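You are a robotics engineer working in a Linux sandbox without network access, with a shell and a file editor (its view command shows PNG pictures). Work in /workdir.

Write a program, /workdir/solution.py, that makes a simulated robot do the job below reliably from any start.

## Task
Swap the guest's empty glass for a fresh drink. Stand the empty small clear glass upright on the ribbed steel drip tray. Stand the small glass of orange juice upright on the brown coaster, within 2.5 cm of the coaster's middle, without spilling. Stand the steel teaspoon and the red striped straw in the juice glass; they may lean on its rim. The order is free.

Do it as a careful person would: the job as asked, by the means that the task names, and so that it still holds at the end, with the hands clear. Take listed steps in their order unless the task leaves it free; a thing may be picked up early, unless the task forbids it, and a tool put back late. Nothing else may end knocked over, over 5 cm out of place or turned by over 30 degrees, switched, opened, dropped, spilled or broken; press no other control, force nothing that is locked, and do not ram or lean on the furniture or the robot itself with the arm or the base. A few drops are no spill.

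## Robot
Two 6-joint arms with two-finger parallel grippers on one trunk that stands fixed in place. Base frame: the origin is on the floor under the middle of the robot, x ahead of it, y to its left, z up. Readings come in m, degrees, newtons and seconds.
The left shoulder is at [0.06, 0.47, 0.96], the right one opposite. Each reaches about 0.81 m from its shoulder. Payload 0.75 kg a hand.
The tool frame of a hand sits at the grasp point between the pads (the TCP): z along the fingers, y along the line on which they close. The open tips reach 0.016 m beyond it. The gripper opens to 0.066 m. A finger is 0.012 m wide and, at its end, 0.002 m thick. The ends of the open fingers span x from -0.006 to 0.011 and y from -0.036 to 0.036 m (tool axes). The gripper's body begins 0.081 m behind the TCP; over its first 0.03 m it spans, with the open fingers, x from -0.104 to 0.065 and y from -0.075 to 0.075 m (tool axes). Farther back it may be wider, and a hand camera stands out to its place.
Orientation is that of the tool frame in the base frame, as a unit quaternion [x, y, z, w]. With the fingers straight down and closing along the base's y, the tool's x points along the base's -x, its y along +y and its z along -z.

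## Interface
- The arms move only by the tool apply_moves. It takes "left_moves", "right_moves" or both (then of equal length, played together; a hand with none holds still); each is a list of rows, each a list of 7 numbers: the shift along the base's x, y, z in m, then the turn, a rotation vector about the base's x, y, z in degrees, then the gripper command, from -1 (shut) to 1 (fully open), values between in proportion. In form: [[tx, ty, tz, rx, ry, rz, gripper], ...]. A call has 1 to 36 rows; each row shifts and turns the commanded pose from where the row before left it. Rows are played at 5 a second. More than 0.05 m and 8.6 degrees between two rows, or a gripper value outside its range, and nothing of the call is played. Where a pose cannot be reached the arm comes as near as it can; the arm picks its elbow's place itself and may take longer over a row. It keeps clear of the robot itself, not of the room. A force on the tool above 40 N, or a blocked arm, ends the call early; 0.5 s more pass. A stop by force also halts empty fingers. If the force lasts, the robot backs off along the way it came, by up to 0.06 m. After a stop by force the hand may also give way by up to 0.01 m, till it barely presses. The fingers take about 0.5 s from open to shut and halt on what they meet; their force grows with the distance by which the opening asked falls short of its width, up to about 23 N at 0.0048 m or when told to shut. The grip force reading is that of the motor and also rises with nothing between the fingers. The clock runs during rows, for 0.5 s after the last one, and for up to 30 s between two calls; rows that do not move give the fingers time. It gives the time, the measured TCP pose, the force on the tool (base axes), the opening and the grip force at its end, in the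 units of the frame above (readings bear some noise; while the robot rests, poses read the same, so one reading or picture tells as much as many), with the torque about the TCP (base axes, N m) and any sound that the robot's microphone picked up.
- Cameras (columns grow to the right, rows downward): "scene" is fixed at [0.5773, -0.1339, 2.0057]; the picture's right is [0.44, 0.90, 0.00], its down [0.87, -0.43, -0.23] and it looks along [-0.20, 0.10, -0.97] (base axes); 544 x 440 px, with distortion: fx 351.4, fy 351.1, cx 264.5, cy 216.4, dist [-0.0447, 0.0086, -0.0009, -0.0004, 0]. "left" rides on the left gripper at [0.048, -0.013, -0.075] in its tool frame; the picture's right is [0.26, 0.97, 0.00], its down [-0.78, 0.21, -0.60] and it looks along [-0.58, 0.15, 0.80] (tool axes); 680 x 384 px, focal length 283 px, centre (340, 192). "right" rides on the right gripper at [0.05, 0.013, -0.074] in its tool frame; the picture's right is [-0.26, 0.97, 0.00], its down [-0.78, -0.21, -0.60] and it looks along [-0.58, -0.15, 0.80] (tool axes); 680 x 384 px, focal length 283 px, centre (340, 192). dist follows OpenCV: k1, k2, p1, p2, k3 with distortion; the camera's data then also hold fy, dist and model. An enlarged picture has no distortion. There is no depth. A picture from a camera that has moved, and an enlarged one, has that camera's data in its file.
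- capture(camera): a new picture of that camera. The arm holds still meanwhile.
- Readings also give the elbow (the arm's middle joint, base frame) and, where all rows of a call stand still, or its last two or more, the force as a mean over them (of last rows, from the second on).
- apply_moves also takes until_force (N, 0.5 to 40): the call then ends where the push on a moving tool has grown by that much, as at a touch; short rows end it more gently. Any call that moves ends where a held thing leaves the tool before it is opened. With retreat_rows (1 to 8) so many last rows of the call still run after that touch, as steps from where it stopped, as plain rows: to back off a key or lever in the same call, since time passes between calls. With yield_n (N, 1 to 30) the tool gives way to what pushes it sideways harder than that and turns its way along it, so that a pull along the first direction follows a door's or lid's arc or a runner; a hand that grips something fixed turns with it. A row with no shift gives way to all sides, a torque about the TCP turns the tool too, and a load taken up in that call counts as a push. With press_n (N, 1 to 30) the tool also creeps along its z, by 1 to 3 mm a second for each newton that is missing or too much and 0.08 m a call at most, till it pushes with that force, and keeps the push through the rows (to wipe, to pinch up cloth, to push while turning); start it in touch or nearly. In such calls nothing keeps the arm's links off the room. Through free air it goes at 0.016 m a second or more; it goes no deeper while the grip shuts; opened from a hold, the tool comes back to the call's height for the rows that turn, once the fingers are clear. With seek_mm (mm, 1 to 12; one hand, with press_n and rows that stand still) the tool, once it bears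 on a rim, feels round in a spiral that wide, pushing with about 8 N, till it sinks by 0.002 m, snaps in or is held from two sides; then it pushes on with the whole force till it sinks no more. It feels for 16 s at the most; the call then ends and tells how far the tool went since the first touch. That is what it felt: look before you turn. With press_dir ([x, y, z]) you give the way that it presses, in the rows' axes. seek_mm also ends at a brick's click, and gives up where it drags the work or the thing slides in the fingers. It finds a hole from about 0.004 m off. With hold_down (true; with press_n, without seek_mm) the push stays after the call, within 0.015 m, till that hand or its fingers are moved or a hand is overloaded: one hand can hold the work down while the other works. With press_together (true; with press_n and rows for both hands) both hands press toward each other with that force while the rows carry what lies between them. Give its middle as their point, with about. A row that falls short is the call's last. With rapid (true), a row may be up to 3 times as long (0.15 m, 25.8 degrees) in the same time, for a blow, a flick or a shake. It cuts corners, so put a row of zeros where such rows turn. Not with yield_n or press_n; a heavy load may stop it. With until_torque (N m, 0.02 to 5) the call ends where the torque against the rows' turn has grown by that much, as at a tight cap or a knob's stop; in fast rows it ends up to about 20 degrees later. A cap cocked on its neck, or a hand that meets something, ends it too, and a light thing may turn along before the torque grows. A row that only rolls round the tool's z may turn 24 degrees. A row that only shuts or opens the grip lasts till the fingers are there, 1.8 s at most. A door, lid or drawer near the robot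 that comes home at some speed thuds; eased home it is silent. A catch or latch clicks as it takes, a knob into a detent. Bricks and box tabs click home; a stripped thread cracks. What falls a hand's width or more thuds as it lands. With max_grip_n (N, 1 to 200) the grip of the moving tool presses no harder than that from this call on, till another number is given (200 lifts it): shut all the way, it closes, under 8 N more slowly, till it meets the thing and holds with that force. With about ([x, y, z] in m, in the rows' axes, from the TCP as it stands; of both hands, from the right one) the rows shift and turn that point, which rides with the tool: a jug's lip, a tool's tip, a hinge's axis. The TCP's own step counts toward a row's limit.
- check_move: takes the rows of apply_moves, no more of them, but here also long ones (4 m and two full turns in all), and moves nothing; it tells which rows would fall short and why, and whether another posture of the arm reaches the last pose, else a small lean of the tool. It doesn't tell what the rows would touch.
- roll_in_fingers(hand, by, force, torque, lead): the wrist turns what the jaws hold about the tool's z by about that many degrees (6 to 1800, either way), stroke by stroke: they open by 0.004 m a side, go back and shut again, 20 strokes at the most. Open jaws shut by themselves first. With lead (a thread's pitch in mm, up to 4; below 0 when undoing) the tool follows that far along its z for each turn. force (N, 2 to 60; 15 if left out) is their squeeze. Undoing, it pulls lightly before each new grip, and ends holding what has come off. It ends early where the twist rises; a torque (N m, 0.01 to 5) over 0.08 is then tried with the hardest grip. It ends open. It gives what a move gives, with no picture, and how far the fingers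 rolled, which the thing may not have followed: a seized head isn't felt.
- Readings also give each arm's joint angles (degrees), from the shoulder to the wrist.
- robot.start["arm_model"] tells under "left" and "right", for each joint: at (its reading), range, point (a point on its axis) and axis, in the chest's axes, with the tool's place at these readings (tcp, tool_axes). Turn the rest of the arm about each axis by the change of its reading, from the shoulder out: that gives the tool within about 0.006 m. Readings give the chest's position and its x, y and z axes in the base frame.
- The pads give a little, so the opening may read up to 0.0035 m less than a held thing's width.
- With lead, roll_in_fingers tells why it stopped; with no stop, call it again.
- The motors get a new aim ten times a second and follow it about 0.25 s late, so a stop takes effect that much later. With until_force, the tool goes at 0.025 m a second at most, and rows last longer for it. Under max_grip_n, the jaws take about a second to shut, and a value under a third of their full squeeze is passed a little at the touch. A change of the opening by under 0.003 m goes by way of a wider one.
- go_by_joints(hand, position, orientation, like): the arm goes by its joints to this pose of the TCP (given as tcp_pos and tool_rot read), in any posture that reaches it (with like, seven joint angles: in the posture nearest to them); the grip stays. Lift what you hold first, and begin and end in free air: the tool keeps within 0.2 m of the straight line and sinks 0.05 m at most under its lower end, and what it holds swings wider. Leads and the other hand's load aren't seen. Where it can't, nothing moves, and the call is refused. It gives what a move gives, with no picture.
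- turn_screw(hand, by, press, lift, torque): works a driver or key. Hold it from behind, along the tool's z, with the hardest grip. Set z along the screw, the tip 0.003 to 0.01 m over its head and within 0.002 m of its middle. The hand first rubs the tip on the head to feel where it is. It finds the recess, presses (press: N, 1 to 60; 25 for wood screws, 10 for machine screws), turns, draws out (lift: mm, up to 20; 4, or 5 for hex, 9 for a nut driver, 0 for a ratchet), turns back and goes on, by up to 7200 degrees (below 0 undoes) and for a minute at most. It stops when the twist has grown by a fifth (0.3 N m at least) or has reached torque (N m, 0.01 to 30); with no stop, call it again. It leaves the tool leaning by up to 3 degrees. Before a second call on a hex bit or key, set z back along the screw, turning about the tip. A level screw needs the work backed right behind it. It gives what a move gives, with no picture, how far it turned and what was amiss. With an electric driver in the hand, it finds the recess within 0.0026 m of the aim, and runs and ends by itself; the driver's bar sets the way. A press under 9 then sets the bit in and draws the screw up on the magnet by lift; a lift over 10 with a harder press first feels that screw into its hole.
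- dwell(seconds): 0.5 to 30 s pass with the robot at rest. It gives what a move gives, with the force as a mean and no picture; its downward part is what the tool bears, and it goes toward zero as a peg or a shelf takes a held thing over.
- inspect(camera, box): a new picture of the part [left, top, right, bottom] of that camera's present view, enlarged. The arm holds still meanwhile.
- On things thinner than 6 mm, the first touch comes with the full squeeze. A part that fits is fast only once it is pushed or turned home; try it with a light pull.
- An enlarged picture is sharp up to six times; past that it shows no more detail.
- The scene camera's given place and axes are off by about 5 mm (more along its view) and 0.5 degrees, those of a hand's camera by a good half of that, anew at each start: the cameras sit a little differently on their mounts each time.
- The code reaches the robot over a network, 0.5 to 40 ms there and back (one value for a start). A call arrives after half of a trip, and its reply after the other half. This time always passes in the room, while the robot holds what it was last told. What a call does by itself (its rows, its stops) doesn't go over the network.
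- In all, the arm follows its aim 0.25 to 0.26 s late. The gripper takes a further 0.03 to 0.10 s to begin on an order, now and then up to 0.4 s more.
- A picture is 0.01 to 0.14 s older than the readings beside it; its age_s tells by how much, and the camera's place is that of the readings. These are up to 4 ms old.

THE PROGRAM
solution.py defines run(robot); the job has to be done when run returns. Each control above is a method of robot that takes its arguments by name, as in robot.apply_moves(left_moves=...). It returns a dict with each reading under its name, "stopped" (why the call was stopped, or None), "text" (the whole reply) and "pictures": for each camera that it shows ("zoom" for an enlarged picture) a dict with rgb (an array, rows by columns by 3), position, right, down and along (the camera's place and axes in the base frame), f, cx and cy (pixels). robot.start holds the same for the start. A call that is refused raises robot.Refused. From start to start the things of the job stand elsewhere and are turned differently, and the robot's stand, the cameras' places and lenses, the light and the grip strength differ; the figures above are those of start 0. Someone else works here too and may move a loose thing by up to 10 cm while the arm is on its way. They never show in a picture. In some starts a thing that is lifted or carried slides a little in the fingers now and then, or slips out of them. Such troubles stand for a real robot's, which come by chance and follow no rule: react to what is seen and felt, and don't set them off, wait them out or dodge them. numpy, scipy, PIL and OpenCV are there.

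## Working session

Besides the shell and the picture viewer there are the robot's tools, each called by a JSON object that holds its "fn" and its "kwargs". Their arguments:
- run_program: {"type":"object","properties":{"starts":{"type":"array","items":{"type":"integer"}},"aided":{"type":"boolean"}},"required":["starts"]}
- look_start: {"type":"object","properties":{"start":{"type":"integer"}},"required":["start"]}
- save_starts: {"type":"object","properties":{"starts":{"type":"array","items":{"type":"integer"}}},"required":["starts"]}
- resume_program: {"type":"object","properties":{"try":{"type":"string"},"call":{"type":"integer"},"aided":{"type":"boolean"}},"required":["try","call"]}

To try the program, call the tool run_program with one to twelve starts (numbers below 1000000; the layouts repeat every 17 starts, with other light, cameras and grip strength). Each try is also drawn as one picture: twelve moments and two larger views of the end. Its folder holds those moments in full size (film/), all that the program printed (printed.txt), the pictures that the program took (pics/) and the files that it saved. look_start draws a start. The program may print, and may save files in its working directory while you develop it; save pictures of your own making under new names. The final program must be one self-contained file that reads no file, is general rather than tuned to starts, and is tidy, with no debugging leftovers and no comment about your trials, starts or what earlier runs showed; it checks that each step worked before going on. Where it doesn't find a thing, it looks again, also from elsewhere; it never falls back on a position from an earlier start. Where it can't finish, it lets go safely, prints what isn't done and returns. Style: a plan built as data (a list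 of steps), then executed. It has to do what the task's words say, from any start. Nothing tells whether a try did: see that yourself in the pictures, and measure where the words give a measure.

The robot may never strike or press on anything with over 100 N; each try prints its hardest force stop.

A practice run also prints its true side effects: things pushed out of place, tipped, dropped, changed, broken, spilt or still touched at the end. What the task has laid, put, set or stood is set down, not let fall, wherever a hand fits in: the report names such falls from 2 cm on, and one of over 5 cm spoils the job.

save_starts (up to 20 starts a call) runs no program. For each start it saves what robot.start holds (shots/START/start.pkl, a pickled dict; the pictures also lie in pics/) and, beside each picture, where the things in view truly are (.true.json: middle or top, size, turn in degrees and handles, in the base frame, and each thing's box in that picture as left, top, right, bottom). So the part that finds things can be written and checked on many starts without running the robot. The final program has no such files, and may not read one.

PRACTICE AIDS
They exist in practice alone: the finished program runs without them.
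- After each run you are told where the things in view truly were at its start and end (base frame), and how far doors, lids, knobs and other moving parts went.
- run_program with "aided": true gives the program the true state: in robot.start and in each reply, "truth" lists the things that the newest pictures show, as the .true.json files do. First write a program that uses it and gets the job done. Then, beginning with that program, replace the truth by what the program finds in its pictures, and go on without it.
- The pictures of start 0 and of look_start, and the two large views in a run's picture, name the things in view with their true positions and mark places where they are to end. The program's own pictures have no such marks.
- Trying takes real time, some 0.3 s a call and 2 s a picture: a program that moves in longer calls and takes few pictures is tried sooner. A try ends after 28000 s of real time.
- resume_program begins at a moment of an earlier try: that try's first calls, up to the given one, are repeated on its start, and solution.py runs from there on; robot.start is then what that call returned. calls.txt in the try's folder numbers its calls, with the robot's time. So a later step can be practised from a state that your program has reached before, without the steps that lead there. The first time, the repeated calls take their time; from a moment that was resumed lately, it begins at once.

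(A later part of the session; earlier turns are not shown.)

```bash
cd /workdir && cat src/b_vision.py
```

```text
# ---------------------------------------------------------------- seeing

UNSEEN_FIT = 0.2


def project(picture, points):
    rays = points - picture["position"]
    depth = np.maximum(rays @ picture["along"], 0.004)
    return np.stack([picture["cx"] + picture["f"] * (rays @ picture["right"]) / depth,
                     picture["cy"] + picture["f"] * (rays @ picture["down"]) / depth], axis=-1)


def ramp(value, low, high):
    return np.clip((value - low) / (high - low), 0, 1)


def span(reach, step):
    return step * np.arange(-round(reach / step), round(reach / step) + 1)


def unhidden(picture, hidden):
    """1 for the pixels that lie outside the outlines of all these sets of points, else 0."""
    clear = np.ones(picture["rgb"].shape[:2], np.float32)
    for corners in hidden:
        cv2.fillConvexPoly(clear, cv2.convexHull(project(picture, corners).astype(np.int32)), 0)
    return clear


class View:
    """Layers that tell how well each cell of a picture fits a colour, or hold the doubled angle of an edge in it.

    Edges that run along the ribs' direction, if one is given, are levelled out.
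    """

    def __init__(self, rgb, seen, cell, ribs=None):
        self.cell, self.seen = cell, cv2.erode(seen, np.ones((5, 5)), borderValue=0)
        self.rgb = self.blur(rgb.astype(np.float32), 0.0004)
        self.layers = {name: layer * self.seen for name, layer in {**self.colours(), **self.edges(ribs)}.items()}

    def blur(self, layer, width):
        return cv2.GaussianBlur(layer, (0, 0), width / self.cell)

    def colours(self):
        r, g, b = np.moveaxis(self.rgb, 2, 0) + 4
        green, blue = g / r, b / r
        orange = ramp(blue, 0.32, 0.18) * ramp(green, 0.33, 0.42) * ramp(r, 25, 45)
        cork = ramp(blue, 0.2, 0.35) * ramp(blue, 0.95, 0.8) * ramp(green, 0.9, 0.82) * ramp(green, 0.45, 0.55)
        spot = cv2.getStructuringElement(cv2.MORPH_ELLIPSE, (2 * round(0.004 / self.cell) + 1,) * 2)
        red_spots = cv2.morphologyEx(np.log((r + 8) / (g + 8)), cv2.MORPH_TOPHAT, spot)
        stripes = np.minimum(1, 3 * self.blur(ramp(red_spots, 0.12, 0.3), 0.0015))
        return {"orange": orange, "cork": cork, "stripes": stripes}

    def edges(self, ribs):
        bright = np.log(self.rgb + 15)
        if ribs is not None:
            shifts = np.outer(span(0.009, 0.003), heading(ribs)) / self.cell
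            bright -= np.median([cv2.warpAffine(bright, np.array([[1, 0, y], [0, 1, x]]), bright.shape[:2],
                                                borderMode=cv2.BORDER_REPLICATE) for x, y, _ in shifts], axis=0)
        dx, dy = (cv2.Scharr(bright, -1, *order, scale=0.001 / 32 / self.cell) for order in ((0, 1), (1, 0)))
        along, across, power = (self.blur(part.sum(axis=2), 0.0008)
                                for part in (dx * dx - dy * dy, 2 * dx * dy, dx * dx + dy * dy))
        noise = 1.5 * np.median(power[self.seen > 0]) if self.seen.any() else 0.0
        around = 0.5 * (power + self.blur(power, 0.003)) + noise
        glitter = self.blur(np.sqrt(power), 0.0015)
        return {"edge": (along + 1j * across) / (around + 0.001), "glitter": glitter / (glitter + 0.15)}

    def compare(self, earlier):
        """Add a layer for what has changed since an earlier view of the same place."""
        change = np.log((self.rgb + 15) / (earlier.rgb + 15))
        change = abs(change - np.median(change[self.seen > 0], axis=0)).max(axis=2)
        self.layers["new"] = self.seen * ramp(self.blur(change, 0.001), 0.08, 0.2)


class TopView(View):
    """A picture redrawn as if taken from above, true to scale at the height of its centre."""

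    def __init__(self, picture, centre, half, cell, hidden=(), ribs=None):
        self.eye, self.centre, self.middle = np.array(picture["position"]), centre, int(half / cell)
        x, y = np.mgrid[-self.middle:self.middle + 1, -self.middle:self.middle + 1] * cell
        pixels = project(picture, centre + np.dstack([x, y, 0 * x])).astype(np.float32)
        super().__init__(cv2.remap(picture["rgb"], pixels, None, cv2.INTER_LINEAR, borderMode=cv2.BORDER_REPLICATE),
                         cv2.remap(unhidden(picture, hidden), pixels, None, cv2.INTER_NEAREST), cell, ribs)

    def spread(self, heights):
        """How much larger things at these heights are drawn."""
        return (self.eye[2] - self.centre[2]) / np.maximum(self.eye[2] - heights, 0.01)

    def flatten(self, points):
        return self.eye + (points - self.eye) * self.spread(points[..., 2:])

    def match(self, part, pose, shifts):
        """How well a part of a shape fits at the pose, shifted by each pair of the shifts along x and y."""
        points, weights, layer = pose.to_base(part.points), part.weights, self.layers[part.layer]
        if part.tangents is not None:
            ways = self.flatten(pose.to_base(part.points + 0.01 * part.tangents)) - self.flatten(points)
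            weights = -weights * np.exp(-2j * np.arctan2(ways[:, 1], ways[:, 0]))
        cells = (self.flatten(points) - self.centre)[:, :2, None] + self.spread(points[:, 2, None, None]) * shifts
        cells = np.clip(np.rint(cells / self.cell).astype(np.int32) + self.middle, 0, 2 * self.middle)
        cells = cells[:, 0, :, None] * len(layer) + cells[:, 1, None, :]
        found = np.tensordot(weights.astype(layer.dtype), layer.take(cells), 1).real
        wanted = part.weights.clip(0).astype(np.float32)
        unseen = wanted.sum() - np.tensordot(wanted, self.seen.take(cells), 1)
        return np.maximum((found + UNSEEN_FIT * unseen) / wanted.sum(), 0.01)

    def fit(self, thing, shape, shifts, yaws, tilts):
        """The thing shifted and turned to where its shape fits best.

        The tilts, about the view's centre, allow for a camera that looks up or down more than it is read to.
        """
        level = heading(angle_of(self.centre - self.eye) + np.pi / 2)
        best = replace(thing, score=0.0)
        for yaw, tilt in product(thing.yaw + yaws, tilts):
            pose = Pose(thing.pos, about_z(yaw)).turned(turn(tilt * level), self.centre)
            scores = np.prod([self.match(part, pose, shifts) for part in shape], axis=0) ** (1 / len(shape))
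            scores *= 1 - 5 * tilt ** 2
            row, column = np.unravel_index(scores.argmax(), scores.shape)
            if scores[row, column] > best.score:
                best = replace(thing, pos=thing.pos + [shifts[row], shifts[column], 0], yaw=wrap(yaw),
                               score=float(scores[row, column]))
        return best

    def locate(self, thing, shape, reach, turning=np.pi, tilts=(0.0,)):
        """The thing where its shape fits best, within so much of its place and its yaw."""
        if not thing.standing:
            turning = min(turning, SYMMETRY.get(thing.name, 0.0) / 2)
        rough = self.fit(thing, shape, span(reach, 0.002 if reach < 0.1 else 0.003), span(turning, rad(4)), tilts)
        return self.fit(rough, shape, span(0.004, 0.001), span(min(turning, rad(3)), rad(1)), tilts)


class NearView(View):
    """A picture as it is, of a thing so near that its shape changes with every shift."""

    def __init__(self, picture, centre, pivot, hidden):
        self.picture, self.pivot = picture, pivot
        super().__init__(picture["rgb"], unhidden(picture, hidden),
                         np.linalg.norm(centre - picture["position"]) / picture["f"])

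    def match(self, part, pose, guesses):
        """How well a part of a shape fits at the pose, changed by each guess: a shift, and a tilt about the pivot."""
        turns = turn(np.pad(guesses[:, 3:], ((0, 0), (0, 1)))).transpose(0, 2, 1)

        def pixels(points):
            return project(self.picture, (pose.to_base(points) + guesses[:, None, :3] - self.pivot) @ turns + self.pivot)

        places, weights = pixels(part.points), part.weights
        if part.tangents is not None:
            ways = (pixels(part.points + 0.002 * part.tangents) - places) @ [1j, 1]
            weights = -weights * ways.conj() / ways
        columns, rows = np.rint(places).astype(int).clip(0, np.array(self.seen.shape[::-1]) - 1).T
        wanted = part.weights.clip(0)
        found = (weights * self.layers[part.layer][rows, columns].T).real.sum(axis=1)
        return np.maximum((found + UNSEEN_FIT * wanted @ (1 - self.seen[rows, columns])) / wanted.sum(), 0.01)

    def locate(self, thing, shape, reach):
        """The thing where its shape fits best: many guesses, of which the better ones are varied less and less."""
        dice, spread = np.random.default_rng(0), np.array([0.5 * reach, 0.5 * reach, 0.006, rad(3), rad(3)])
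        guesses = spread * dice.standard_normal((12000, 5))
        for keep, step in ((400, 0.5), (200, 0.4), (100, 0.3), (50, 0.2), (20, 0.1), (1, 0.0)):
            scores = np.prod([self.match(part, thing.pose, guesses) for part in shape], axis=0) ** (1 / len(shape))
            best = np.argsort(-scores * (1 - 0.012 * ((guesses / spread) ** 2).sum(axis=1)))[:keep]
            kept = guesses[best]
            varied = kept + step * np.array([0.006, 0.006, 0.004, rad(4), rad(4)]) * dice.standard_normal((12, keep, 5))
            guesses = np.vstack([kept, *varied])
        return replace(thing, pos=thing.pos + kept[0, :3], score=float(scores[best[0]]))


@dataclass
class Part:
    """Points of a shape at which a layer is to be found, or (weight below 0) not to be."""
    layer: str
    points: np.ndarray
    weights: np.ndarray
    tangents: np.ndarray = None


def patch(layer, inside, outside):
    weights = np.r_[np.full(len(inside), 1 / len(inside)), np.full(len(outside), -0.7 / len(outside))]
    return Part(layer, np.vstack([inside, outside]), weights)


def outline(layer, curves, weights=None):
    counts = [len(curve) for curve in curves]
    return Part(layer, np.vstack(curves), np.repeat(weights or [1.0] * len(curves), counts),
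                np.vstack([np.gradient(curve, axis=0) for curve in curves]))


def mirrored(curve):
    return [curve, curve * [1, -1, 1]]


def spoon_shape():
    x = np.linspace(-0.064, 0.018, 15)
    side = np.c_[x, np.interp(x, [-0.04, 0.018], [0.004, 0.002]),
                 np.interp(x, [-0.064, -0.045, 0.0], [0.002, 0.004, 0.012])]
    end = circle(np.array([-0.0655, 0.0, 0.002]), 0.004, 12)[4:9]
    beyond = np.linspace([-0.075, 0.004, 0.002], [-0.085, 0.004, 0.002], 3)
    middle, radii = np.array([0.0475, 0.0, 0.008]), np.array([0.0222, 0.014, 0.0])
    normals = circle(0 * UP, 1.0, 28)[np.r_[-13:14]] * radii
    bowl = normals * radii / np.linalg.norm(normals, axis=1, keepdims=True)
    hollow = np.vstack([circle(0 * UP, 0.55, 10), circle(0 * UP, 0.2, 4)]) * radii
    around = circle(0 * UP, 1.0, 16)[np.r_[-6:7]] * (radii + 0.008)
    return [outline("edge", [*mirrored(side[3:]), *mirrored(side[:3]), end, *mirrored(beyond)], [1, 1, 2, 2, 2, -2, -2]),
            outline("edge", [middle + bowl]), patch("glitter", middle + hollow, middle + around)]


def straw_shape():
    axis = np.linspace([-0.096, 0, 0.003], [0.096, 0, 0.003], 33)
    beyond = np.linspace([0.102, 0, 0.003], [0.116, 0, 0.003], 6)
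    return [patch("stripes", axis, np.vstack([beyond, beyond * [-1, 1, 1], *mirrored(axis[::3] + [0, 0.01, 0])]))]


def tray_shape():
    (a, b), z = TRAY_SIZE / 2, TRAY_HEIGHT
    ribs = [np.linspace([x, 0.014 - b, z], [x, b - 0.014, z], 4) for x in np.linspace(0.008 - a, a - 0.008, 15)]
    return [outline("edge", ribs), outline("edge", mirrored(np.linspace([-a, b - 0.003, z], [a, b - 0.003, z], 12)))]


def coaster_shape():
    top = COASTER_HEIGHT * UP
    return [patch("cork", circle(top, COASTER_RADIUS - 0.005, 32), circle(top, COASTER_RADIUS + 0.005, 32)),
            outline("edge", [circle(top, COASTER_RADIUS, 48)])]


def juice_shape():
    top = JUICE_LEVEL * UP
    inside = np.vstack([circle(top, 0.9 * JUICE_RADIUS, 20), circle(top, 0.55 * JUICE_RADIUS, 8)])
    return [patch("orange", inside, circle(top, JUICE_RADIUS + 0.005, 20)),
            outline("edge", [circle(top, JUICE_RADIUS, 40)])]


def glass_shape(sight, foot_weight):
    """The rim, the foot, and the flanks as they stand out to an eye that lies so far from the foot."""
    above_apex = sight[2] * np.tan(WALL_SLOPE) + FOOT_RADIUS
    aside = np.arccos(min(1.0, above_apex / np.hypot(sight[0], sight[1])))
    flanks = [np.linspace(FOOT_RADIUS * way, RIM_RADIUS * way + GLASS_HEIGHT * UP, 2 + int(10 * aside))
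              for way in (heading(angle_of(sight) + aside), heading(angle_of(sight) - aside))]
    return [outline("edge", [circle(GLASS_HEIGHT * UP, RIM_RADIUS - 0.0005, 56), *flanks,
                             circle(0.004 * UP, FOOT_RADIUS - 0.001, 20)], [1, 1, 1, foot_weight])]


def juice_from_aside(sight):
    """The juice's surface, of which only the far edge stands out against something that is not orange."""
    far = circle(0 * UP, 1.0, 32)[np.r_[-8:9]] @ about_z(angle_of(-sight)).T
    top = JUICE_LEVEL * UP
    return [patch("orange", np.vstack([top + (JUICE_RADIUS - 0.003) * far, circle(top, 0.55 * JUICE_RADIUS, 8)]),
                  top + (JUICE_RADIUS + 0.004) * far)]


def leaning_shape(name, foot):
    """What a rod adds to the picture of the juice: from where it comes out, all along it, and up to its top."""
    length = LENGTH[name]
    stretches = [leaning_axis(*stretch, 10, foot) for stretch in ((0.048, 0.07), (0.07, length), (length - 0.03, length))]
    return [patch("new", axis, np.vstack(mirrored(axis + [0, 0.012, 0]))) for axis in stretches]


SHAPES = {"juice": juice_shape, "coaster": coaster_shape, "tray": tray_shape, "spoon": spoon_shape, "straw": straw_shape}
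SYMMETRY = {"spoon": rad(360), "straw": rad(180), "tray": rad(180)}
LEVEL = {"tray": TRAY_HEIGHT, "coaster": COASTER_HEIGHT, "juice": JUICE_LEVEL, "empty": GLASS_HEIGHT, **AXIS_HEIGHT}
EXTENT = {"tray": 0.13, "coaster": 0.06, "juice": 0.06, "empty": 0.07, "straw": 0.12, "spoon": 0.09}
LEAST_SCORE = {"tray": 0.55, "coaster": 0.55, "juice": 0.45, "empty": 0.33, "straw": 0.6, "spoon": 0.44}
LEAST_BY_HAND = {"juice": 0.3, "empty": 0.28, "straw": 0.4, "spoon": 0.36}
LEAST_LEANING = 0.62
LEAST_ON_RIBS = 0.21


class Eyes:
    """Takes enlarged pictures, and finds things in them."""

    def __init__(self, robot, arms):
        self.robot = robot
        self.first_pose = {arm.side: arm.pose for arm in arms}

    def enlarge(self, camera, points):
        """A picture of the part of the camera's view that would have shown the points at the start."""
        whole = self.robot.start["pictures"][camera]
        size = np.array(whole["rgb"].shape[1::-1])
        pixels = project(whole, points).clip(0, size)
        low, high = pixels.min(axis=0), pixels.max(axis=0)
        half = size / 2 * max(((high - low) / size).max(), 1 / 8)
        middle = np.clip((low + high) / 2, half, size - half)
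        box = [round(value) for value in np.r_[middle - half, middle + half]]
        return self.robot.inspect(camera=camera, box=box)["pictures"]["zoom"]

    def scene(self, centre, radius):
        return self.enlarge("scene", circle(centre, radius, 12))

    def hand(self, arm, points):
        return self.enlarge(arm.side, self.first_pose[arm.side].to_base(arm.pose.to_tool(points)))

    @staticmethod
    def behind(arm, body=False):
        """The corners of the boxes that the fingers fill, or the whole hand."""
        low, high = hand_boxes(arm.width)[:, 0 if body else 4:]
        return [arm.pose.to_base(np.array(list(product(*zip(a, b))))) for a, b in zip(low, high)]

    @staticmethod
    def spot(picture, thing, reach, hidden=(), ribs=None):
        """The thing's best place within reach of where it is supposed, turned any way."""
        view = TopView(picture, thing.pos + LEVEL[thing.name] * UP, reach + EXTENT[thing.name],
                       0.0007 if reach < 0.1 else 0.001, hidden, ribs)
        shape = SHAPES[thing.name]() if thing.name in SHAPES else glass_shape(view.eye - thing.pos, 2)
        return view.locate(thing, shape, reach)

    def glass_from_above(self, glass):
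        return self.scene(glass.pos + GLASS_HEIGHT * UP, 0.13)

    def leaning(self, name, glass, before):
        """The rod as it leans in the glass, told from a picture taken before it was put in; or None."""
        view, earlier = (TopView(picture, glass.pos + JUICE_LEVEL * UP, 0.17, 0.0008)
                         for picture in (self.glass_from_above(glass), before))
        view.compare(earlier)
        rod = max((view.locate(Thing(name, glass.pos, standing=True), leaning_shape(name, foot), 0.008)
                   for foot in (-0.022, -0.011, 0.0, 0.011)), key=lambda fit: fit.score)
        return replace(rod, pos=glass.pos) if rod.score > LEAST_LEANING else None

    def glass_by_hand(self, arm, glass, reach):
        rim = glass.pos + GLASS_HEIGHT * UP
        picture = self.hand(arm, np.vstack([circle(rim, RIM_RADIUS + 0.025, 12), circle(glass.pos, 0.04, 12)]))
        shape = glass_shape(picture["position"] - glass.pos, 1)
        if glass.name == "juice":
            shape = [*shape, *juice_from_aside(picture["position"] - glass.pos)]
        return NearView(picture, rim, arm.pose.pos, self.behind(arm)).locate(glass, shape, reach)

    def rod_by_hand(self, arm, rod, reach):
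        picture = self.hand(arm, np.vstack([circle(end, 0.03, 8) for end in rod.points()]))
        view = TopView(picture, at_height(arm.pose.pos, rod.pos[2] + LEVEL[rod.name]),
                       apart(arm.pose.pos, rod.pos) + EXTENT[rod.name] + reach, 0.0008, self.behind(arm))
        return view.locate(rod, SHAPES[rod.name](), reach, turning=rad(12), tilts=span(rad(6), rad(2)))
```

```bash
cd /workdir && cat src/c_plan.py
```

```text
# ---------------------------------------------------------------- planning

BITE = 0.009
GLASS_OPENING, ROD_OPENING = 0.046, 0.030
CARRY_HEIGHT = 0.030
GRIP_FROM_FOOT = {"spoon": 0.096, "straw": 0.160}
LEAN = {"spoon": rad(20), "straw": rad(27)}
FOOT_ASIDE = {"spoon": 0.008, "straw": 0.013}


def rim_pose(foot, facing, side, tilt):
    """The pinch on a glass's rim, to the left (side 1) or right (-1) of the way the hand faces."""
    rot = about_z(facing) @ turn([-side * WALL_SLOPE, 0, 0]) @ about_y(np.pi - tilt)
    rim = foot + GLASS_HEIGHT * UP + side * (RIM_RADIUS - 0.001) * heading(facing + np.pi / 2)
    return Pose(rim, rot).backed(-BITE)


def over_glass(grasp):
    return grasp.backed(BITE + FINGERTIP - 0.028 / grasp.rot[2, 2])


def lookout(arm, foot, facing, tilt, obstacles):
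    """A pose over the glass from which the hand camera sees its whole rim."""
    pose = Pose(foot + GLASS_HEIGHT * UP, about_z(facing) @ about_y(np.pi - min(tilt, rad(20)))).backed(0.035)
    poses = [arm.raised(pose, rise) for rise in np.arange(0.012, 0.14, 0.015)]
    return next((pose for pose in poses if clearance(pose, hand_boxes(FULL_OPENING), obstacles) > 0.02), poses[-1])


def crowding(poses, boxes, points, least=0.008, ample=0.035):
    """A cost for coming near the points; infinite where the hand would not pass."""
    room = min(clearance(pose, boxes, points) for pose in poses)
    return np.inf if room < least else 3 * max(0.0, 1 - room / ample) ** 2


@dataclass
class GlassMove:
    cost: float
    arm: Arm
    side: int
    tilt: float
    facing_from: float
    facing_to: float
    goal: np.ndarray


def pinches(arms, foot, obstacles):
    """For each arm, side and tilt: the cost of pinching a glass that stands there, and the way to face it."""
    boxes, found = hand_boxes(GLASS_OPENING), {}
    for arm, side, tilt in product(arms, (1, -1), rad([10, 20, 28, 36, 44])):
        best = np.inf, 0.0
        for swivel in rad([0, 20, -20, 45, -45, 70, -70]):
            facing = arm.bearing(foot) + swivel
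            grasp = rim_pose(foot, facing, side, tilt)
            poses = grasp, grasp.shifted(CARRY_HEIGHT * UP), over_glass(grasp)
            cost = arm.strain(*poses) + 0.5 * abs(swivel) + 1.5 * tilt ** 2 + 0.5 * arm.failed_grips[side, tilt]
            if cost < best[0]:
                best = min(best, (cost + crowding(poses, boxes, obstacles), facing))
        found[arm, side, tilt] = best
    return found


def plan_glass_move(arms, start, goal, obstacles, spots):
    """The easiest move that takes a glass to the goal, or to a spot from which another move does."""
    def move(first, second, end):
        return min((GlassMove(first[way][0] + second[way][0], *way, first[way][1], second[way][1], end) for way in first),
                   key=lambda option: option.cost)

    at_start, at_goal = pinches(arms, start, obstacles), pinches(arms, goal, obstacles)
    best = move(at_start, at_goal, goal)
    if best.cost > 3:
        for spot in sorted(spots, key=lambda spot: abs(spot.pos[1]) + spot.pos[0])[:12]:
            at_spot = pinches(arms, spot.pos, obstacles)
            first = move(at_start, at_spot, spot.pos)
            first.cost += move(at_spot, at_goal, goal).cost + 1
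            best = min(best, first, key=lambda option: option.cost)
    return best


def carry_poses(grasp, final, held_foot, obstacles):
    """Poses that take a held glass low over the counter, round what stands in its way."""
    start, goal = grasp.to_base(held_foot), final.to_base(held_foot)
    swivel = turn_vector(final.rot @ grasp.rot.T)[2]
    tall = obstacles[obstacles[:, 2] > COUNTER + 0.02]
    sideways = heading(angle_of(goal - start) + np.pi / 2)
    boxes, routes = hand_boxes(0.0), []
    for bulge, hop in [(b, 0) for b in (0, 0.03, -0.03, 0.06, -0.06, 0.1, -0.1, 0.14, -0.14)] + [(0, 0.09)]:
        if bulge * sideways[0] < -0.035:
            continue
        poses, room = [], 0.1
        for t in eased(int((apart(start, goal) + abs(bulge) + 2 * hop + 0.1 * abs(swivel)) / 0.016) + 2):
            foot = at_height(start + t * (goal - start), COUNTER + CARRY_HEIGHT)
            foot += np.sin(np.pi * t) * bulge * sideways + min(1, 3 * np.sin(np.pi * t)) * hop * UP
            poses.append(grasp.turned(about_z(t * swivel), start).shifted(foot - start))
            room = min(room, clearance(poses[-1], boxes, tall), gap(Thing("glass", foot).points(), tall))
        routes.append((30 * max(0, 0.03 - room) + abs(bulge) + 5 * hop, poses))
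    return min(routes, key=lambda route: route[0])[1]


@dataclass(frozen=True)
class RodGrip:
    """How a lying rod is taken: the fingers point towards its foot by pitch, and lean sideways by roll."""
    arm: Arm
    name: str
    reverse: bool
    flip: bool
    pitch: float
    roll: float
    from_foot: float

    def ends(self, rod):
        """The rod's foot and top."""
        half = heading(rod.yaw + np.pi * self.reverse) * LENGTH[self.name] / 2
        middle = rod.pos + AXIS_HEIGHT[self.name] * UP
        return np.array([middle + half, middle - half])

    def pose(self, rod):
        """The hand with its fingertips on the counter, either side of the rod."""
        foot, top = self.ends(rod)
        rot = (about_z(angle_of(foot - top)) @ turn([self.roll, 0, 0])
               @ about_y(np.pi - self.pitch) @ about_z(np.pi * self.flip))
        pose = Pose(foot + (top - foot) * self.from_foot / LENGTH[self.name], rot).backed(FINGERTIP - 0.003)
        tip = FINGERTIP * rot[2, 2] - 0.006 * abs(rot[2, 0]) - 0.004 * abs(rot[2, 1])
        return Pose(at_height(pose.pos, rod.pos[2] - tip), rot)

    def hover(self, rod):
        """The hand over the rod, far enough along it for the hand camera to see both its ends."""
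        pose = self.pose(rod).backed(0.035).shifted(0.008 * UP)
        eye, sight, way = pose.to_base(HAND_CAMERA), pose.rot @ about_y(rad(-11)) @ UP, heading(angle_of(pose.rot[:, 0]))
        seen_from = eye + sight * (rod.pos[2] - eye[2]) / sight[2]
        return pose.shifted(max(0.0, ((self.ends(rod) - seen_from) @ way).max()) * way)

    def cost(self, rod, obstacles):
        poses = self.pose(rod), self.hover(rod)
        cost = self.arm.strain(*poses) + 50 * self.roll ** 2 + 1.5 * self.pitch ** 2 + 0.5 * self.flip
        if lowest(poses[0], hand_boxes(0.0)[:, :4]) < rod.pos[2] + 0.012:
            return np.inf
        if np.isfinite(cost):
            cost += 2 * (abs(self.pitch) > rad(40)) + 0.5 * self.arm.failed_grips[self]
            cost += crowding(poses, hand_boxes(ROD_OPENING), obstacles, least=0.002, ample=0.015)
            cost += crowding(poses[1:], hand_boxes(FULL_OPENING), obstacles)
        return cost


def rod_grips(arms, rod, obstacles, places):
    """For each way in which the rod can lie in a hand, the cheapest grip and its cost."""
    found = []
    for arm, reverse, flip, pitch, from_foot in product(
            arms, (False, True) if rod.name == "straw" else (False,), (False, True),
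            rad([-45, -35, -25, -15, 0, 10, 20, 30, 45]), places):
        grips = [RodGrip(arm, rod.name, reverse, flip, pitch, roll, from_foot)
                 for roll in rad([0, 7, -7, 14, -14, 21, -21])]
        cost, grip = min(((grip.cost(rod, obstacles), grip) for grip in grips), key=lambda pair: pair[0])
        if np.isfinite(cost):
            found.append((cost, grip))
    return sorted(found, key=lambda pair: pair[0])


def leaning_poses(name, held, glass, towards, spin):
    """The hand with the held rod's foot over the glass, and with it on the glass's floor."""
    down = -np.cos(LEAN[name]) * UP - np.sin(LEAN[name]) * heading(towards)
    own = (held[0] - held[1]) / np.linalg.norm(held[0] - held[1])
    axis = np.cross(own, down)
    rot = turn(spin * down) @ turn(axis / np.linalg.norm(axis) * np.arccos(np.clip(own @ down, -1, 1)))
    feet = (glass.pos + (GLASS_HEIGHT + 0.022) * UP,
            glass.pos + (GLASS_FLOOR + 0.005) * UP - FOOT_ASIDE[name] * heading(towards))
    return [Pose(foot - rot @ held[0], rot) for foot in feet]


def plan_insertion(arm, name, held, glass, obstacles, neighbour):
    """The cost and the two poses of the best way to set the held rod into the glass.

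    neighbour is the direction in which another rod leans there already, or None.
    """
    if apart(arm.shoulder, glass.pos) > WRIST_REACH + HAND:
        return np.inf, None
    options = []
    for towards, spin in product(rad(np.arange(0, 360, 20)), rad(np.arange(0, 360, 15))):
        poses = leaning_poses(name, held, glass, towards, spin)
        cost = arm.strain(*poses) + 1.5 * (1 + poses[0].rot[2, 2]) ** 2
        if neighbour is not None:
            cost += 1.5 * (abs(wrap(towards - neighbour)) - rad(70)) ** 2
        if np.isfinite(cost):
            options.append((cost, poses))
    boxes, best = hand_boxes(0.024), (np.inf, None)
    for cost, poses in sorted(options, key=lambda option: option[0]):
        if cost >= best[0]:
            break
        if lowest(poses[1], boxes) > COUNTER + 0.025:
            cost += crowding(poses + [poses[1].backed(0.03)], boxes, obstacles, least=0.004, ample=0.018)
            if cost < best[0]:
                best = cost, poses
    return best


def plan_rod(arms, rod, glass, obstacles, neighbour):
    """The cost and the grip with which the rod goes into the glass most easily."""
    best = np.inf, None
    for cost, grip in rod_grips(arms, rod, obstacles, [GRIP_FROM_FOOT[rod.name]]):
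        if cost < best[0] and grip.pitch >= 0 and not grip.flip:
            held = grip.pose(rod).to_tool(grip.ends(rod))
            cost += plan_insertion(grip.arm, rod.name, held, glass, obstacles, neighbour)[0]
            if cost < best[0]:
                best = cost, grip
    return best


def plan_relay(arms, rod, glass, obstacles, neighbour, spots):
    """A grip, and a place to lay the rod from where it is easily taken to the glass."""
    firsts = rod_grips(arms, rod, obstacles, [k * LENGTH[rod.name] for k in (0.55, 0.68)])
    seconds = []
    for arm, pitch in product(arms, rad([10, 20, 30])):
        grip = RodGrip(arm, rod.name, False, False, pitch, 0.0, GRIP_FROM_FOOT[rod.name])
        held = grip.pose(rod).to_tool(grip.ends(rod))
        seconds.append((min(plan_insertion(arm, rod.name, held, glass, obstacles, neighbour)[0], 8.0), grip))
    places = []
    for spot in spots:
        cost = min(later + grip.cost(spot, obstacles) for later, grip in seconds)
        if np.isfinite(cost):
            cost += 3 * max(0.0, 1 - gap(spot.points(), obstacles) / 0.06) + 2 * apart(spot.pos, rod.pos)
            places.append((cost, spot))
    best = np.inf, None, None
    for cost, spot in sorted(places, key=lambda pair: pair[0]):
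        for first, grip in firsts[:16]:
            if cost + first < best[0]:
                laid = replace(spot, yaw=spot.yaw + np.pi * grip.reverse)
                total = cost + first + 0.5 * grip.cost(laid, obstacles)
                if total < best[0]:
                    best = total, grip, laid
    return best
```

```bash
cd /workdir && cat src/d_job.py
```

```text
# ---------------------------------------------------------------- the job

NAMES = ("tray", "coaster", "juice", "empty", "straw", "spoon")
TILES = [np.array([x, y, COUNTER]) for x in (0.44, 0.64) for y in np.linspace(-0.5, 0.5, 6)]
TILE_REACH = 0.11


class Job:
    """What is known about the things, and what the arms do with them."""

    def __init__(self, robot):
        self.arms = [Arm(robot, "left"), Arm(robot, "right")]
        self.eyes = Eyes(robot, self.arms)
        self.things = {}
        self.lost = set(NAMES)
        self.not_there = []
        self.near_edge = np.inf
        self.offset = {arm: np.zeros(3) for arm in self.arms}
        self.put_back = {}
        self.relays = Counter()
        self.sweeps = Counter()
        self.before = {}

    # ------------------------------------------------------------ knowing

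    def obstacles(self, *but):
        points = [thing.points() for name, thing in self.things.items() if name not in but]
        return np.vstack(points + [np.array([[5.0, 0.0, 1.0]])])

    def base_of(self, thing):
        """The name of the tray or the coaster that the thing is on, or None."""
        bases = [name for name in HEIGHT if name in self.things and thing.name not in HEIGHT]
        return next((name for name in bases if self.things[name].inset(thing.pos) > 0), None)

    def grounded(self, thing):
        return replace(thing, pos=at_height(thing.pos, COUNTER + HEIGHT.get(self.base_of(thing), 0.0)))

    def trust(self, thing):
        """Falls each time that a hand has looked for the thing in vain at this place."""
        return 0.7 ** sum(other.name == thing.name and apart(other.pos, thing.pos) < 0.02 for other in self.not_there)

    def look_alikes(self, name):
        """What could be mistaken for a part of the thing, as sets of points to be left out of the picture."""
        others = {"spoon": ("straw", "juice", "empty", "coaster", "tray"), "empty": ("juice",)}.get(name, ())
        hidden = [self.things[other].points() for other in others if other not in self.lost]
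        if name == "empty" and "coaster" not in self.lost:
            edge = circle(self.things["coaster"].pos + COASTER_HEIGHT * UP, COASTER_RADIUS, 120)
            hidden += [circle(point, 0.001, 6) for point in edge]
        return hidden

    def spot(self, picture, thing, reach, hidden=()):
        """The thing's best place in the picture, with a score that is 1 where it is just good enough."""
        on_ribs = thing.name == "empty" and self.base_of(thing) == "tray"
        seen = self.eyes.spot(picture, thing, reach, [*hidden, *self.look_alikes(thing.name)],
                              self.things["tray"].yaw + np.pi / 2 if on_ribs else None)
        if thing.name == "empty" and "juice" not in self.lost and apart(seen.pos, self.things["juice"].pos) < 0.065:
            seen.score = 0.0
        return replace(self.grounded(seen), score=seen.score / (LEAST_ON_RIBS if on_ribs else LEAST_SCORE[thing.name]))

    def close_up(self, thing, reach=0.03):
        picture = self.eyes.scene(thing.pos + 0.5 * LEVEL[thing.name] * UP, EXTENT[thing.name] + reach)
        return self.spot(picture, thing, reach)

    def search(self, name, tiles):
        """The likeliest place of the thing on the whole counter."""
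        guesses = [self.spot(picture, Thing(name, centre), TILE_REACH) for centre, picture in zip(TILES, tiles)]
        guesses.sort(key=lambda guess: -guess.score * self.trust(guess))
        guesses = guesses[:1] + [guess for guess in guesses[1:4] if apart(guess.pos, guesses[0].pos) > 0.03
                                 and guess.score > 0.7 * guesses[0].score]
        if name == "empty":
            guesses += [self.grounded(Thing(name, self.things[base].pos)) for base in HEIGHT if base in self.things]
        return max(map(self.close_up, guesses), key=lambda seen: seen.score * self.trust(seen))

    def see_again(self, known):
        """The thing if it is still about where it was, else None."""
        if known.standing:
            return self.eyes.leaning(known.name, self.things["juice"], self.before[known.name])
        seen = self.close_up(known)
        needed = 0.85 if apart(seen.pos, known.pos) < 0.012 else 1.05
        return seen if seen.score * self.trust(seen) > needed else None

    def look(self):
        """See every thing afresh: first where it was, and failing that all over the counter."""
        tiles = None
        for name in NAMES:
            known = self.things.get(name)
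            seen = known and self.see_again(known)
            if seen is None:
                tiles = tiles or [self.eyes.scene(centre, 0.2) for centre in TILES]
                seen = self.search(name, tiles)
                seen = seen if seen.score > 1 else None
            if seen is None and known and known.standing and name not in self.lost:
                seen = replace(known, pos=self.things["juice"].pos)
            note(f"look {seen}", None, name)
            if seen is None:
                self.lost.add(name)
                continue
            self.things[name] = seen
            self.lost.discard(name)
            if name in ("coaster", "juice"):
                self.near_edge = min(self.near_edge, seen.pos[0] - FOOT_RADIUS)

    def need(self, name):
        """The thing. If the scene camera does not show it, the hand cameras look for it along the counter."""
        if name not in self.lost:
            return self.things[name]
        if self.sweeps[name] == 2:
            raise Blocked(f"the {name} is nowhere to be seen")
        self.sweeps[name] += 1
        guesses = []
        for arm in self.arms:
            for y in np.sign(arm.shoulder[1]) * np.array([0.1, 0.3, 0.5]):
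                facing = about_z(arm.bearing(np.array([0.4, y, COUNTER])) / 2)
                self.travel(arm, Pose(np.array([0.38, y, COUNTER + 0.19]), facing @ about_y(np.pi)))
                centre = at_height(arm.pose.to_base(np.array([-0.15, 0, 0])), COUNTER)
                picture = self.eyes.hand(arm, circle(centre, 0.22, 12))
                guesses.append(self.spot(picture, Thing(name, centre), 0.16, self.eyes.behind(arm)))
            self.park(arm)
        best = max(guesses, key=lambda guess: guess.score * self.trust(guess))
        note(f"sweep {best}", None, name)
        if best.score < 0.9:
            raise Trouble(f"the hand cameras do not show the {name}")
        self.things[name] = best
        self.lost.discard(name)
        return best

    def free_spots(self, name):
        """Places where the thing could be put down for a while, no nearer to the counter's edge than others were."""
        obstacles, yaws = self.obstacles(name), rad(np.arange(-90, 91, 22.5)) if name in LENGTH else [0.0]
        spots = [Thing(name, np.array([x, y, COUNTER]), yaw)
                 for x, y, yaw in product(np.arange(0.445, 0.63, 0.035), np.arange(-0.35, 0.3, 0.035), yaws)]
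        return [spot for spot in spots
                if spot.points()[:, 0].min() > self.near_edge - 0.005 and gap(spot.points(), obstacles) > 0.025]

    def stands_on(self, name, place):
        if self.lost & {name, place}:
            return False
        margin = FOOT_RADIUS + 0.01 if place == "tray" else COASTER_RADIUS - 0.017
        if any(thing.standing for thing in self.things.values()):
            margin -= 0.006
        return self.things[place].inset(self.things[name].pos) > margin

    def stands_in(self, name, place):
        return not self.lost & {name, place} and self.things[name].standing

    # ------------------------------------------------------------ moving

    def travel(self, arm, goal, load=(), speed=0.3, **options):
        """Rise, swing over everything on the counter and come down to the goal."""
        start, boxes = arm.forward(arm.aim), hand_boxes(arm.opening)
        obstacles, routes = self.obstacles(), []
        load = np.reshape(load, (-1, 3))

        def bottom(pose):
            return min([lowest(pose, boxes), *pose.to_base(load)[:, 2]])

        for height in COUNTER + GLASS_HEIGHT + np.array([0.022, 0.05, 0.08, 0.12, 0.16]):
            high = [arm.raised(pose, max(0.0, height - bottom(pose))) for pose in (start, goal)]
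            swing = arm.swing_path(*high, speed)
            room = min(min(clearance(pose, boxes, obstacles), gap(pose.to_base(load), obstacles),
                           bottom(pose) - COUNTER - GLASS_HEIGHT) for pose in map(arm.forward, swing))
            routes.append((room, arm.line_path(start, high[0], 0.5 * speed) + swing
                           + arm.line_path(high[1], goal, 0.4 * speed)))
            if room > 0.02:
                break
        arm.follow(max(routes, key=lambda route: route[0])[1], **options)

    def park(self, arm):
        """Take the arm back beside its shoulder, out of the scene camera's way."""
        if not arm.parked:
            outwards = np.sign(arm.shoulder[1]) * rad(40)
            pose = Pose(arm.shoulder + 0.27 * heading(outwards) + 0.16 * UP, about_z(outwards) @ about_y(np.pi))
            self.travel(arm, pose, speed=0.45)
            arm.parked = True

    def clear_hands(self):
        """Put down whatever is held, let go and draw both arms back."""
        for arm, _ in product(self.arms, range(3)):
            with suppress(Trouble):
                put_back = self.put_back.pop(arm, None)
                if arm.holds() and put_back:
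                    put_back()
                if arm.opening == 0:
                    arm.grip(ROD_OPENING)
                self.park(arm)

    def line_up(self, arm, thing, hover, by_hand):
        """Hover over the thing and see it with the hand camera. Gives it as this arm reckons places."""
        seen = replace(thing, pos=thing.pos + self.offset[arm])
        self.travel(arm, hover(seen), opening=FULL_OPENING)
        for reach in (0.04, 0.02, 0.02):
            expected, seen = seen, by_hand(arm, replace(seen, pos=at_height(seen.pos, thing.pos[2])), reach)
            note(f"hand {seen}", arm, thing.name)
            if seen.score < LEAST_BY_HAND[thing.name] * self.trust(thing):
                self.not_there.append(thing)
                raise Trouble(f"the {thing.name} is not under the hand")
            if apart(seen.pos, thing.pos + self.offset[arm]) > 0.04 * (2 - self.trust(thing)):
                self.not_there.append(thing)
                raise Trouble(f"the {thing.name} has moved")
            if apart(seen.pos, expected.pos) < 0.008:
                break
            arm.line(hover(seen), speed=0.08)
        if apart(seen.pos, thing.pos) < 0.025:
            self.offset[arm] = (seen.pos - thing.pos) * [1, 1, 0]
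        return seen

    # ------------------------------------------------------------ the glasses

    def stand_glass(self, name, place):
        glass = self.need(name)
        goal = self.need(place).pos + HEIGHT[place] * UP
        riders = [rod for rod in LENGTH if name == "juice" and self.stands_in(rod, name)]
        obstacles = self.obstacles(name)
        if gap(Thing(name, goal).points(), self.obstacles(name, place, *riders)) < 0.01:
            raise Blocked(f"the {place} is not free")
        move = plan_glass_move(self.arms, glass.pos, goal, obstacles, self.free_spots(name))
        if move.cost == np.inf:
            raise Blocked(f"no arm can take the {name} to the {place}")
        arm, goal = move.arm, move.goal
        note(f"glass {name} {arm.side} side {move.side} tilt {np.degrees(move.tilt):.0f} cost {move.cost:.1f}")

        def pinch(foot, facing=move.facing_from):
            return rim_pose(foot, facing, move.side, move.tilt)

        arm.failed_grips[move.side, move.tilt] += 1
        seen = self.line_up(arm, glass, lambda thing: lookout(arm, thing.pos, move.facing_from, move.tilt, obstacles),
                            self.eyes.glass_by_hand)
        grasp = pinch(seen.pos)
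        arm.line(over_glass(grasp), speed=0.06, opening=GLASS_OPENING, rest=1)
        arm.line(grasp, speed=0.06)
        arm.settle()
        note("before shut", arm, name)
        arm.grip(0.0)
        note("shut", arm, name)
        if not 0.0015 < arm.width < 0.009:
            self.not_there.append(glass)
            raise Trouble(f"the fingers missed the {name}")
        arm.failed_grips[move.side, move.tilt] -= 1
        foot, obstacles = grasp.to_tool(seen.pos), self.obstacles(name, *riders)
        self.put_back[arm] = lambda: self.carry_glass(arm, foot, grasp, obstacles)
        final = pinch(goal + at_height(self.offset[arm], seen.pos[2] - glass.pos[2]), move.facing_to)
        self.carry_glass(arm, foot, final, obstacles, name)
        self.things[name] = replace(glass, pos=goal)
        self.park(arm)

    def carry_glass(self, arm, foot, final, obstacles, name=None):
        """Take the held glass, whose foot lies so in the tool frame, to the final pose and leave it there."""
        route = carry_poses(arm.forward(arm.aim), final, foot, obstacles)
        arm.line(route[0], speed=0.04)
        note("lifted", arm, name)
        arm.follow([arm.inverse(pose) for pose in route])
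        note("carried", arm, name)
        if not arm.holds():
            raise Trouble("the glass has slipped")
        arm.touch_down(final, above=0.012, below=0.02)
        note(f"down nominal z {final.pos[2]:.3f}", arm, name)
        arm.grip(0.04)
        note("open", arm, name)
        arm.line(over_glass(final), speed=0.06, free=False)

    # ------------------------------------------------------------ the spoon and the straw

    def take_rod(self, grip, rod):
        """Pick the rod up. Gives its foot and its top in the tool frame."""
        arm = grip.arm
        note(f"rod {grip.name} {arm.side} flip {grip.flip} pitch {np.degrees(grip.pitch):.0f} roll {np.degrees(grip.roll):.0f} from {grip.from_foot:.3f}")
        arm.failed_grips[grip] += 1
        seen = self.line_up(arm, rod, grip.hover, self.eyes.rod_by_hand)
        grasp = grip.pose(seen)
        arm.line(grasp.shifted(0.03 * UP), speed=0.08, opening=ROD_OPENING)
        arm.touch_down(grasp, above=0.008, below=0.03, push=9)
        note(f"touched nominal z {grasp.pos[2]:.4f}", arm, grip.name)
        arm.grip(0.0)
        note("shut", arm, grip.name)
        held = Pose(at_height(arm.pose.pos, grasp.pos[2]), arm.pose.rot).to_tool(grip.ends(seen)) * [1, 0, 1]
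        self.put_back[arm] = lambda: self.lay_rod(grip, held, rod)
        arm.line(grasp.shifted(0.03 * UP), speed=0.05, free=False)
        note("lifted", arm, grip.name, held)
        if not arm.holds():
            self.not_there.append(rod)
            raise Trouble(f"the fingers missed the {rod.name}")
        arm.failed_grips[grip] -= 1
        return held

    def lay_rod(self, grip, held, spot):
        arm = grip.arm
        pose = grip.pose(replace(spot, pos=spot.pos + self.offset[arm]))
        self.things.pop(spot.name, None)
        self.travel(arm, pose.shifted(0.03 * UP), np.linspace(*held, 12))
        self.things[spot.name] = spot
        arm.touch_down(pose, above=0.008, below=0.012)
        arm.grip(ROD_OPENING)
        note("laid", arm, grip.name)
        arm.line(pose.shifted(0.035 * UP), speed=0.08, free=False)
        self.park(arm)

    def stand_rod(self, name, place):
        glass, rod = self.need(place), self.need(name)
        obstacles = self.obstacles(name, self.base_of(rod))
        neighbour = next((thing.yaw for thing in self.things.values() if thing.standing), None)
        cost, grip = plan_rod(self.arms, rod, glass, obstacles, neighbour)
        if cost > 3 and (grip is None or self.relays[name] < 2):
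            relayed, first, spot = plan_relay(self.arms, rod, glass, obstacles, neighbour, self.free_spots(name))
            note(f"direct {cost:.1f} relayed {relayed:.1f} {spot}")
            if relayed + 1 < cost:
                self.lay_rod(first, self.take_rod(first, rod), spot)
                self.relays[name] += 1
                return
        if grip is None:
            raise Blocked(f"no arm can take the {name} to the {place}")
        self.before[name] = self.eyes.glass_from_above(glass)
        self.insert(grip.arm, name, self.take_rod(grip, rod), glass, neighbour)

    def insert(self, arm, name, held, glass, neighbour):
        """Bring the held rod's foot over the glass, line it up by the hand camera and lower it in."""
        del self.things[name]
        self.lost.add(name)
        seen = replace(glass, pos=glass.pos + self.offset[arm])
        poses = plan_insertion(arm, name, held, seen, self.obstacles(), neighbour)[1]
        if poses is None:
            raise Trouble(f"the {name} cannot be turned into the glass")
        self.travel(arm, poses[0], np.linspace(*held, 12), speed=0.2)
        arm.settle()
        note("entry", arm, name, held)
        if not arm.holds():
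            raise Trouble(f"the {name} has slipped")
        now = self.spot(self.eyes.scene(glass.pos, 0.16), glass, 0.11, self.eyes.behind(arm, body=True))
        note(f"still {now}", None, "juice")
        if now.score > 0.7 and apart(now.pos, glass.pos) > 0.012:
            raise Trouble(f"the {glass.name} has moved")
        final = poses[1]
        del self.put_back[arm]
        arm.line(final.shifted(0.012 * UP), speed=0.05)
        foot, top = final.to_base(held)
        self.things[name] = Thing(name, glass.pos, angle_of(top - foot), standing=True)
        arm.line(final, speed=0.03, free=False)
        note("final", arm, name, held)
        arm.grip(0.024)
        note("released", arm, name)
        arm.line(final.backed(0.035), speed=0.05)
        self.park(arm)
        note("parked", arm, name)


# ---------------------------------------------------------------- the plan

@dataclass(frozen=True)
class Step:
    text: str
    thing: str
    place: str
    do: callable
    holds: callable


PLAN = [
    Step("stand the empty glass on the drip tray", "empty", "tray", Job.stand_glass, Job.stands_on),
    Step("stand the juice on the coaster", "juice", "coaster", Job.stand_glass, Job.stands_on),
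    Step("stand the teaspoon in the juice", "spoon", "juice", Job.stand_rod, Job.stands_in),
    Step("stand the straw in the juice", "straw", "juice", Job.stand_rod, Job.stands_in),
]
ATTEMPTS = 8


def attempt(job, step):
    """Try the step once. Tells whether it could be begun."""
    try:
        step.do(job, step.thing, step.place)
    except Trouble as trouble:
        print(f"{step.text}: {trouble}")
        note(f"TROUBLE {trouble}", None, step.thing)
        return not isinstance(trouble, Blocked)
    return True


def run(robot):
    job, attempts = Job(robot), dict.fromkeys(PLAN, 0)
    while True:
        job.clear_hands()
        job.look()
        open_steps = [step for step in PLAN if not step.holds(job, step.thing, step.place)]
        begun = next((step for step in open_steps if attempts[step] < ATTEMPTS and attempt(job, step)), None)
        if begun is None:
            break
        attempts[begun] += 1
    print("\n".join(f"not done: {step.text}" for step in open_steps) or "all done")
```

```bash
cd /workdir && cat dev/log.py dev/harness.py n.sh build.sh dev/ed.py dev/mkset.py; ls runs 2>/dev/null; ls
```

```text
def _plain(t): return dict(name=t.name,pos=t.pos.copy(),yaw=t.yaw,standing=t.standing,score=t.score)
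_close=Job.close_up
def close_up(s,thing,reach=.03):
    f=_close(s,thing,reach); tag(kind='close',thing=_plain(thing),found=_plain(f),things={n:_plain(t) for n,t in s.things.items()}); return f
Job.close_up=close_up
_hand=Eyes.hand
def hand(s,arm,points):
    p=_hand(s,arm,points); _REC[0].log[-1][1]['_arm']=(arm.side,arm.pose.pos,arm.pose.rot,arm.width); return p
Eyes.hand=hand
_rodh=Eyes.rod_by_hand
def rodh(s,arm,rod,reach):
    f=_rodh(s,arm,rod,reach); tag(kind='rod',thing=_plain(rod),found=_plain(f),reach=reach); return f
Eyes.rod_by_hand=rodh
_glh=Eyes.glass_by_hand
def glh(s,arm,g,reach):
    f=_glh(s,arm,g,reach); tag(kind='glass',thing=_plain(g),found=_plain(f),reach=reach); return f
Eyes.glass_by_hand=glh
import pickle as _pickle
_NM={'steel drip tray':'tray','coaster':'coaster','teaspoon':'spoon','paper straw':'straw'}
class _Rec:
    def __init__(s,robot): s.r=robot; s.start=robot.start; s.log=[('start',{},robot.start)]; s.Refused=robot.Refused; s.last=robot.start
    def __getattr__(s,n):
        def f(**k):
            r=getattr(s.r,n)(**k); s.log.append((n,k,r)); s.last=r
            if 'time' in r: s.t=r['time']; s.reading=r
            return r
        return f
    t=0; reading=None
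_REC=[None]
def _truth(r,prev={}):
    o={}; gl=[]
    for t in r.get('truth',[]):
        if 'centre' in t:
            if t['name']=='small glass': gl.append(t)
            elif t['name'] in _NM: o[_NM[t['name']]]=t
    if len(gl)==2: o['empty'],o['juice']=gl
    return o
def note(text,arm=None,name=None,held=None):
    R=_REC[0]; import re; text=re.sub(r'np.float64|array|name=|standing=False, |, tilt=0.0','',re.sub(r'(\.\d{3})\d+',r'\1',text)); import time; s=f'[{len(R.log)-1} {R.t:.0f}s c{time.process_time():.0f}] {text}'
    if arm is not None:
        s+=f' tcp {arm.pose.pos.round(3).tolist()} miss {((arm.pose.pos-arm.forward(arm.aim).pos)*1e3).round().astype(int).tolist()} w {arm.width*1e3:.1f}'
    t=_truth(R.last).get(name)
    if t:
        s+=f' | true {t["centre"]} yaw {t["yaw"]} tilt {t["tilt"]} z {t["foot_top_z"]}'
    if held is not None:
        e=arm.pose.to_base(held); d=e[0]-e[1]
        s+=f' | mine {e.mean(0).round(3).tolist()} yaw {np.degrees(angle_of(d)):.0f} el {np.degrees(np.arcsin(-d[2]/np.linalg.norm(d))):.0f} footz {e[0][2]:.3f}'
    open('notes.txt','a').write(s+'\n')
def tag(**k): _REC[0].log[-1][1]['_tag']=k
_run=run
def run(robot):
    _REC[0]=_Rec(robot)
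    try: _run(_REC[0])
    finally:
        for n,k,r in _REC[0].log:
            for p in r.get('pictures',{}).values():
                p['png']=cv2.imencode('.png',p['rgb'])[1]; p['rgb']=None
        _pickle.dump(_REC[0].log,open('log.pkl','wb'))
#!/bin/bash
# n.sh run start [grep args]
sed "s/Thing//; s/pos=//; s/yaw=(0.0), //; s/, tilt=(0.0)//; s/stopped in row//" runs/$1_start$2/notes.txt | cut -c1-${W:-230}
#!/bin/bash
cd /workdir; cat src/a_base.py src/b_vision.py src/c_plan.py src/d_job.py $1 dev/harness.py > solution.py; python3 -c "import solution"
def edit(p):
    global s,path
    path='/workdir/src/'+p+'.py' if '/' not in p else p; s=open(path).read()
def rep(a,b):
    global s
    assert s.count(a)==1,(s.count(a),a); s=s.replace(a,b); open(path,'w').write(s)
def between(a,b,new):
    global s
    i=s.index(a); j=s.index(b,i); s=s[:i]+new+s[j:]; open(path,'w').write(s)
exec(open('dev/vis.py').read())
S=dict(close=[],tile=[],rod=[],glass=[],lean=[],entry=[])
for d in sorted(sum([glob.glob(f'runs/{r}_start*') for r in sys.argv[1:]],[])):
    log=load(d); last={}
    for i,(n,k,r) in enumerate(log):
        tr=truth(r); last={**last,**tr}
        g=k.get('_tag')
        if not g: continue
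        p=dict(r['pictures']['zoom']); p['rgb']=None
        kind=g['kind'].rstrip('2')
        if kind in S: S[kind].append(dict(g,run=d[5:],i=i,pic=p,truth=dict(last),arm=k.get('_arm')))
pickle.dump(S,open('/tmp/set.pkl','wb')); print({k:len(v) for k,v in S.items()})
002_start15
003_start15
004_start15
004_start3
004_start40
005_start15
006_start17
006_start18
006_start19
006_start20
006_start21
006_start22
006_start23
006_start24
006_start25
006_start26
006_start27
006_start28
007_start17
007_start18
007_start19
007_start20
007_start21
007_start22
007_start23
007_start24
007_start25
007_start26
007_start27
007_start28
008_start29
008_start30
008_start31
009_start32
009_start33
009_start34
009_start35
009_start36
009_start37
009_start38
009_start39
009_start41
009_start42
009_start44
009_start45
010_start46
010_start47
010_start48
010_start49
010_start50
010_start51
010_start52
010_start53
010_start54
010_start55
010_start56
010_start61
build.sh
dev
kin0.py
mont.py
n.sh
pics
runs
shots
solution.py
src
start0
truths.py
```

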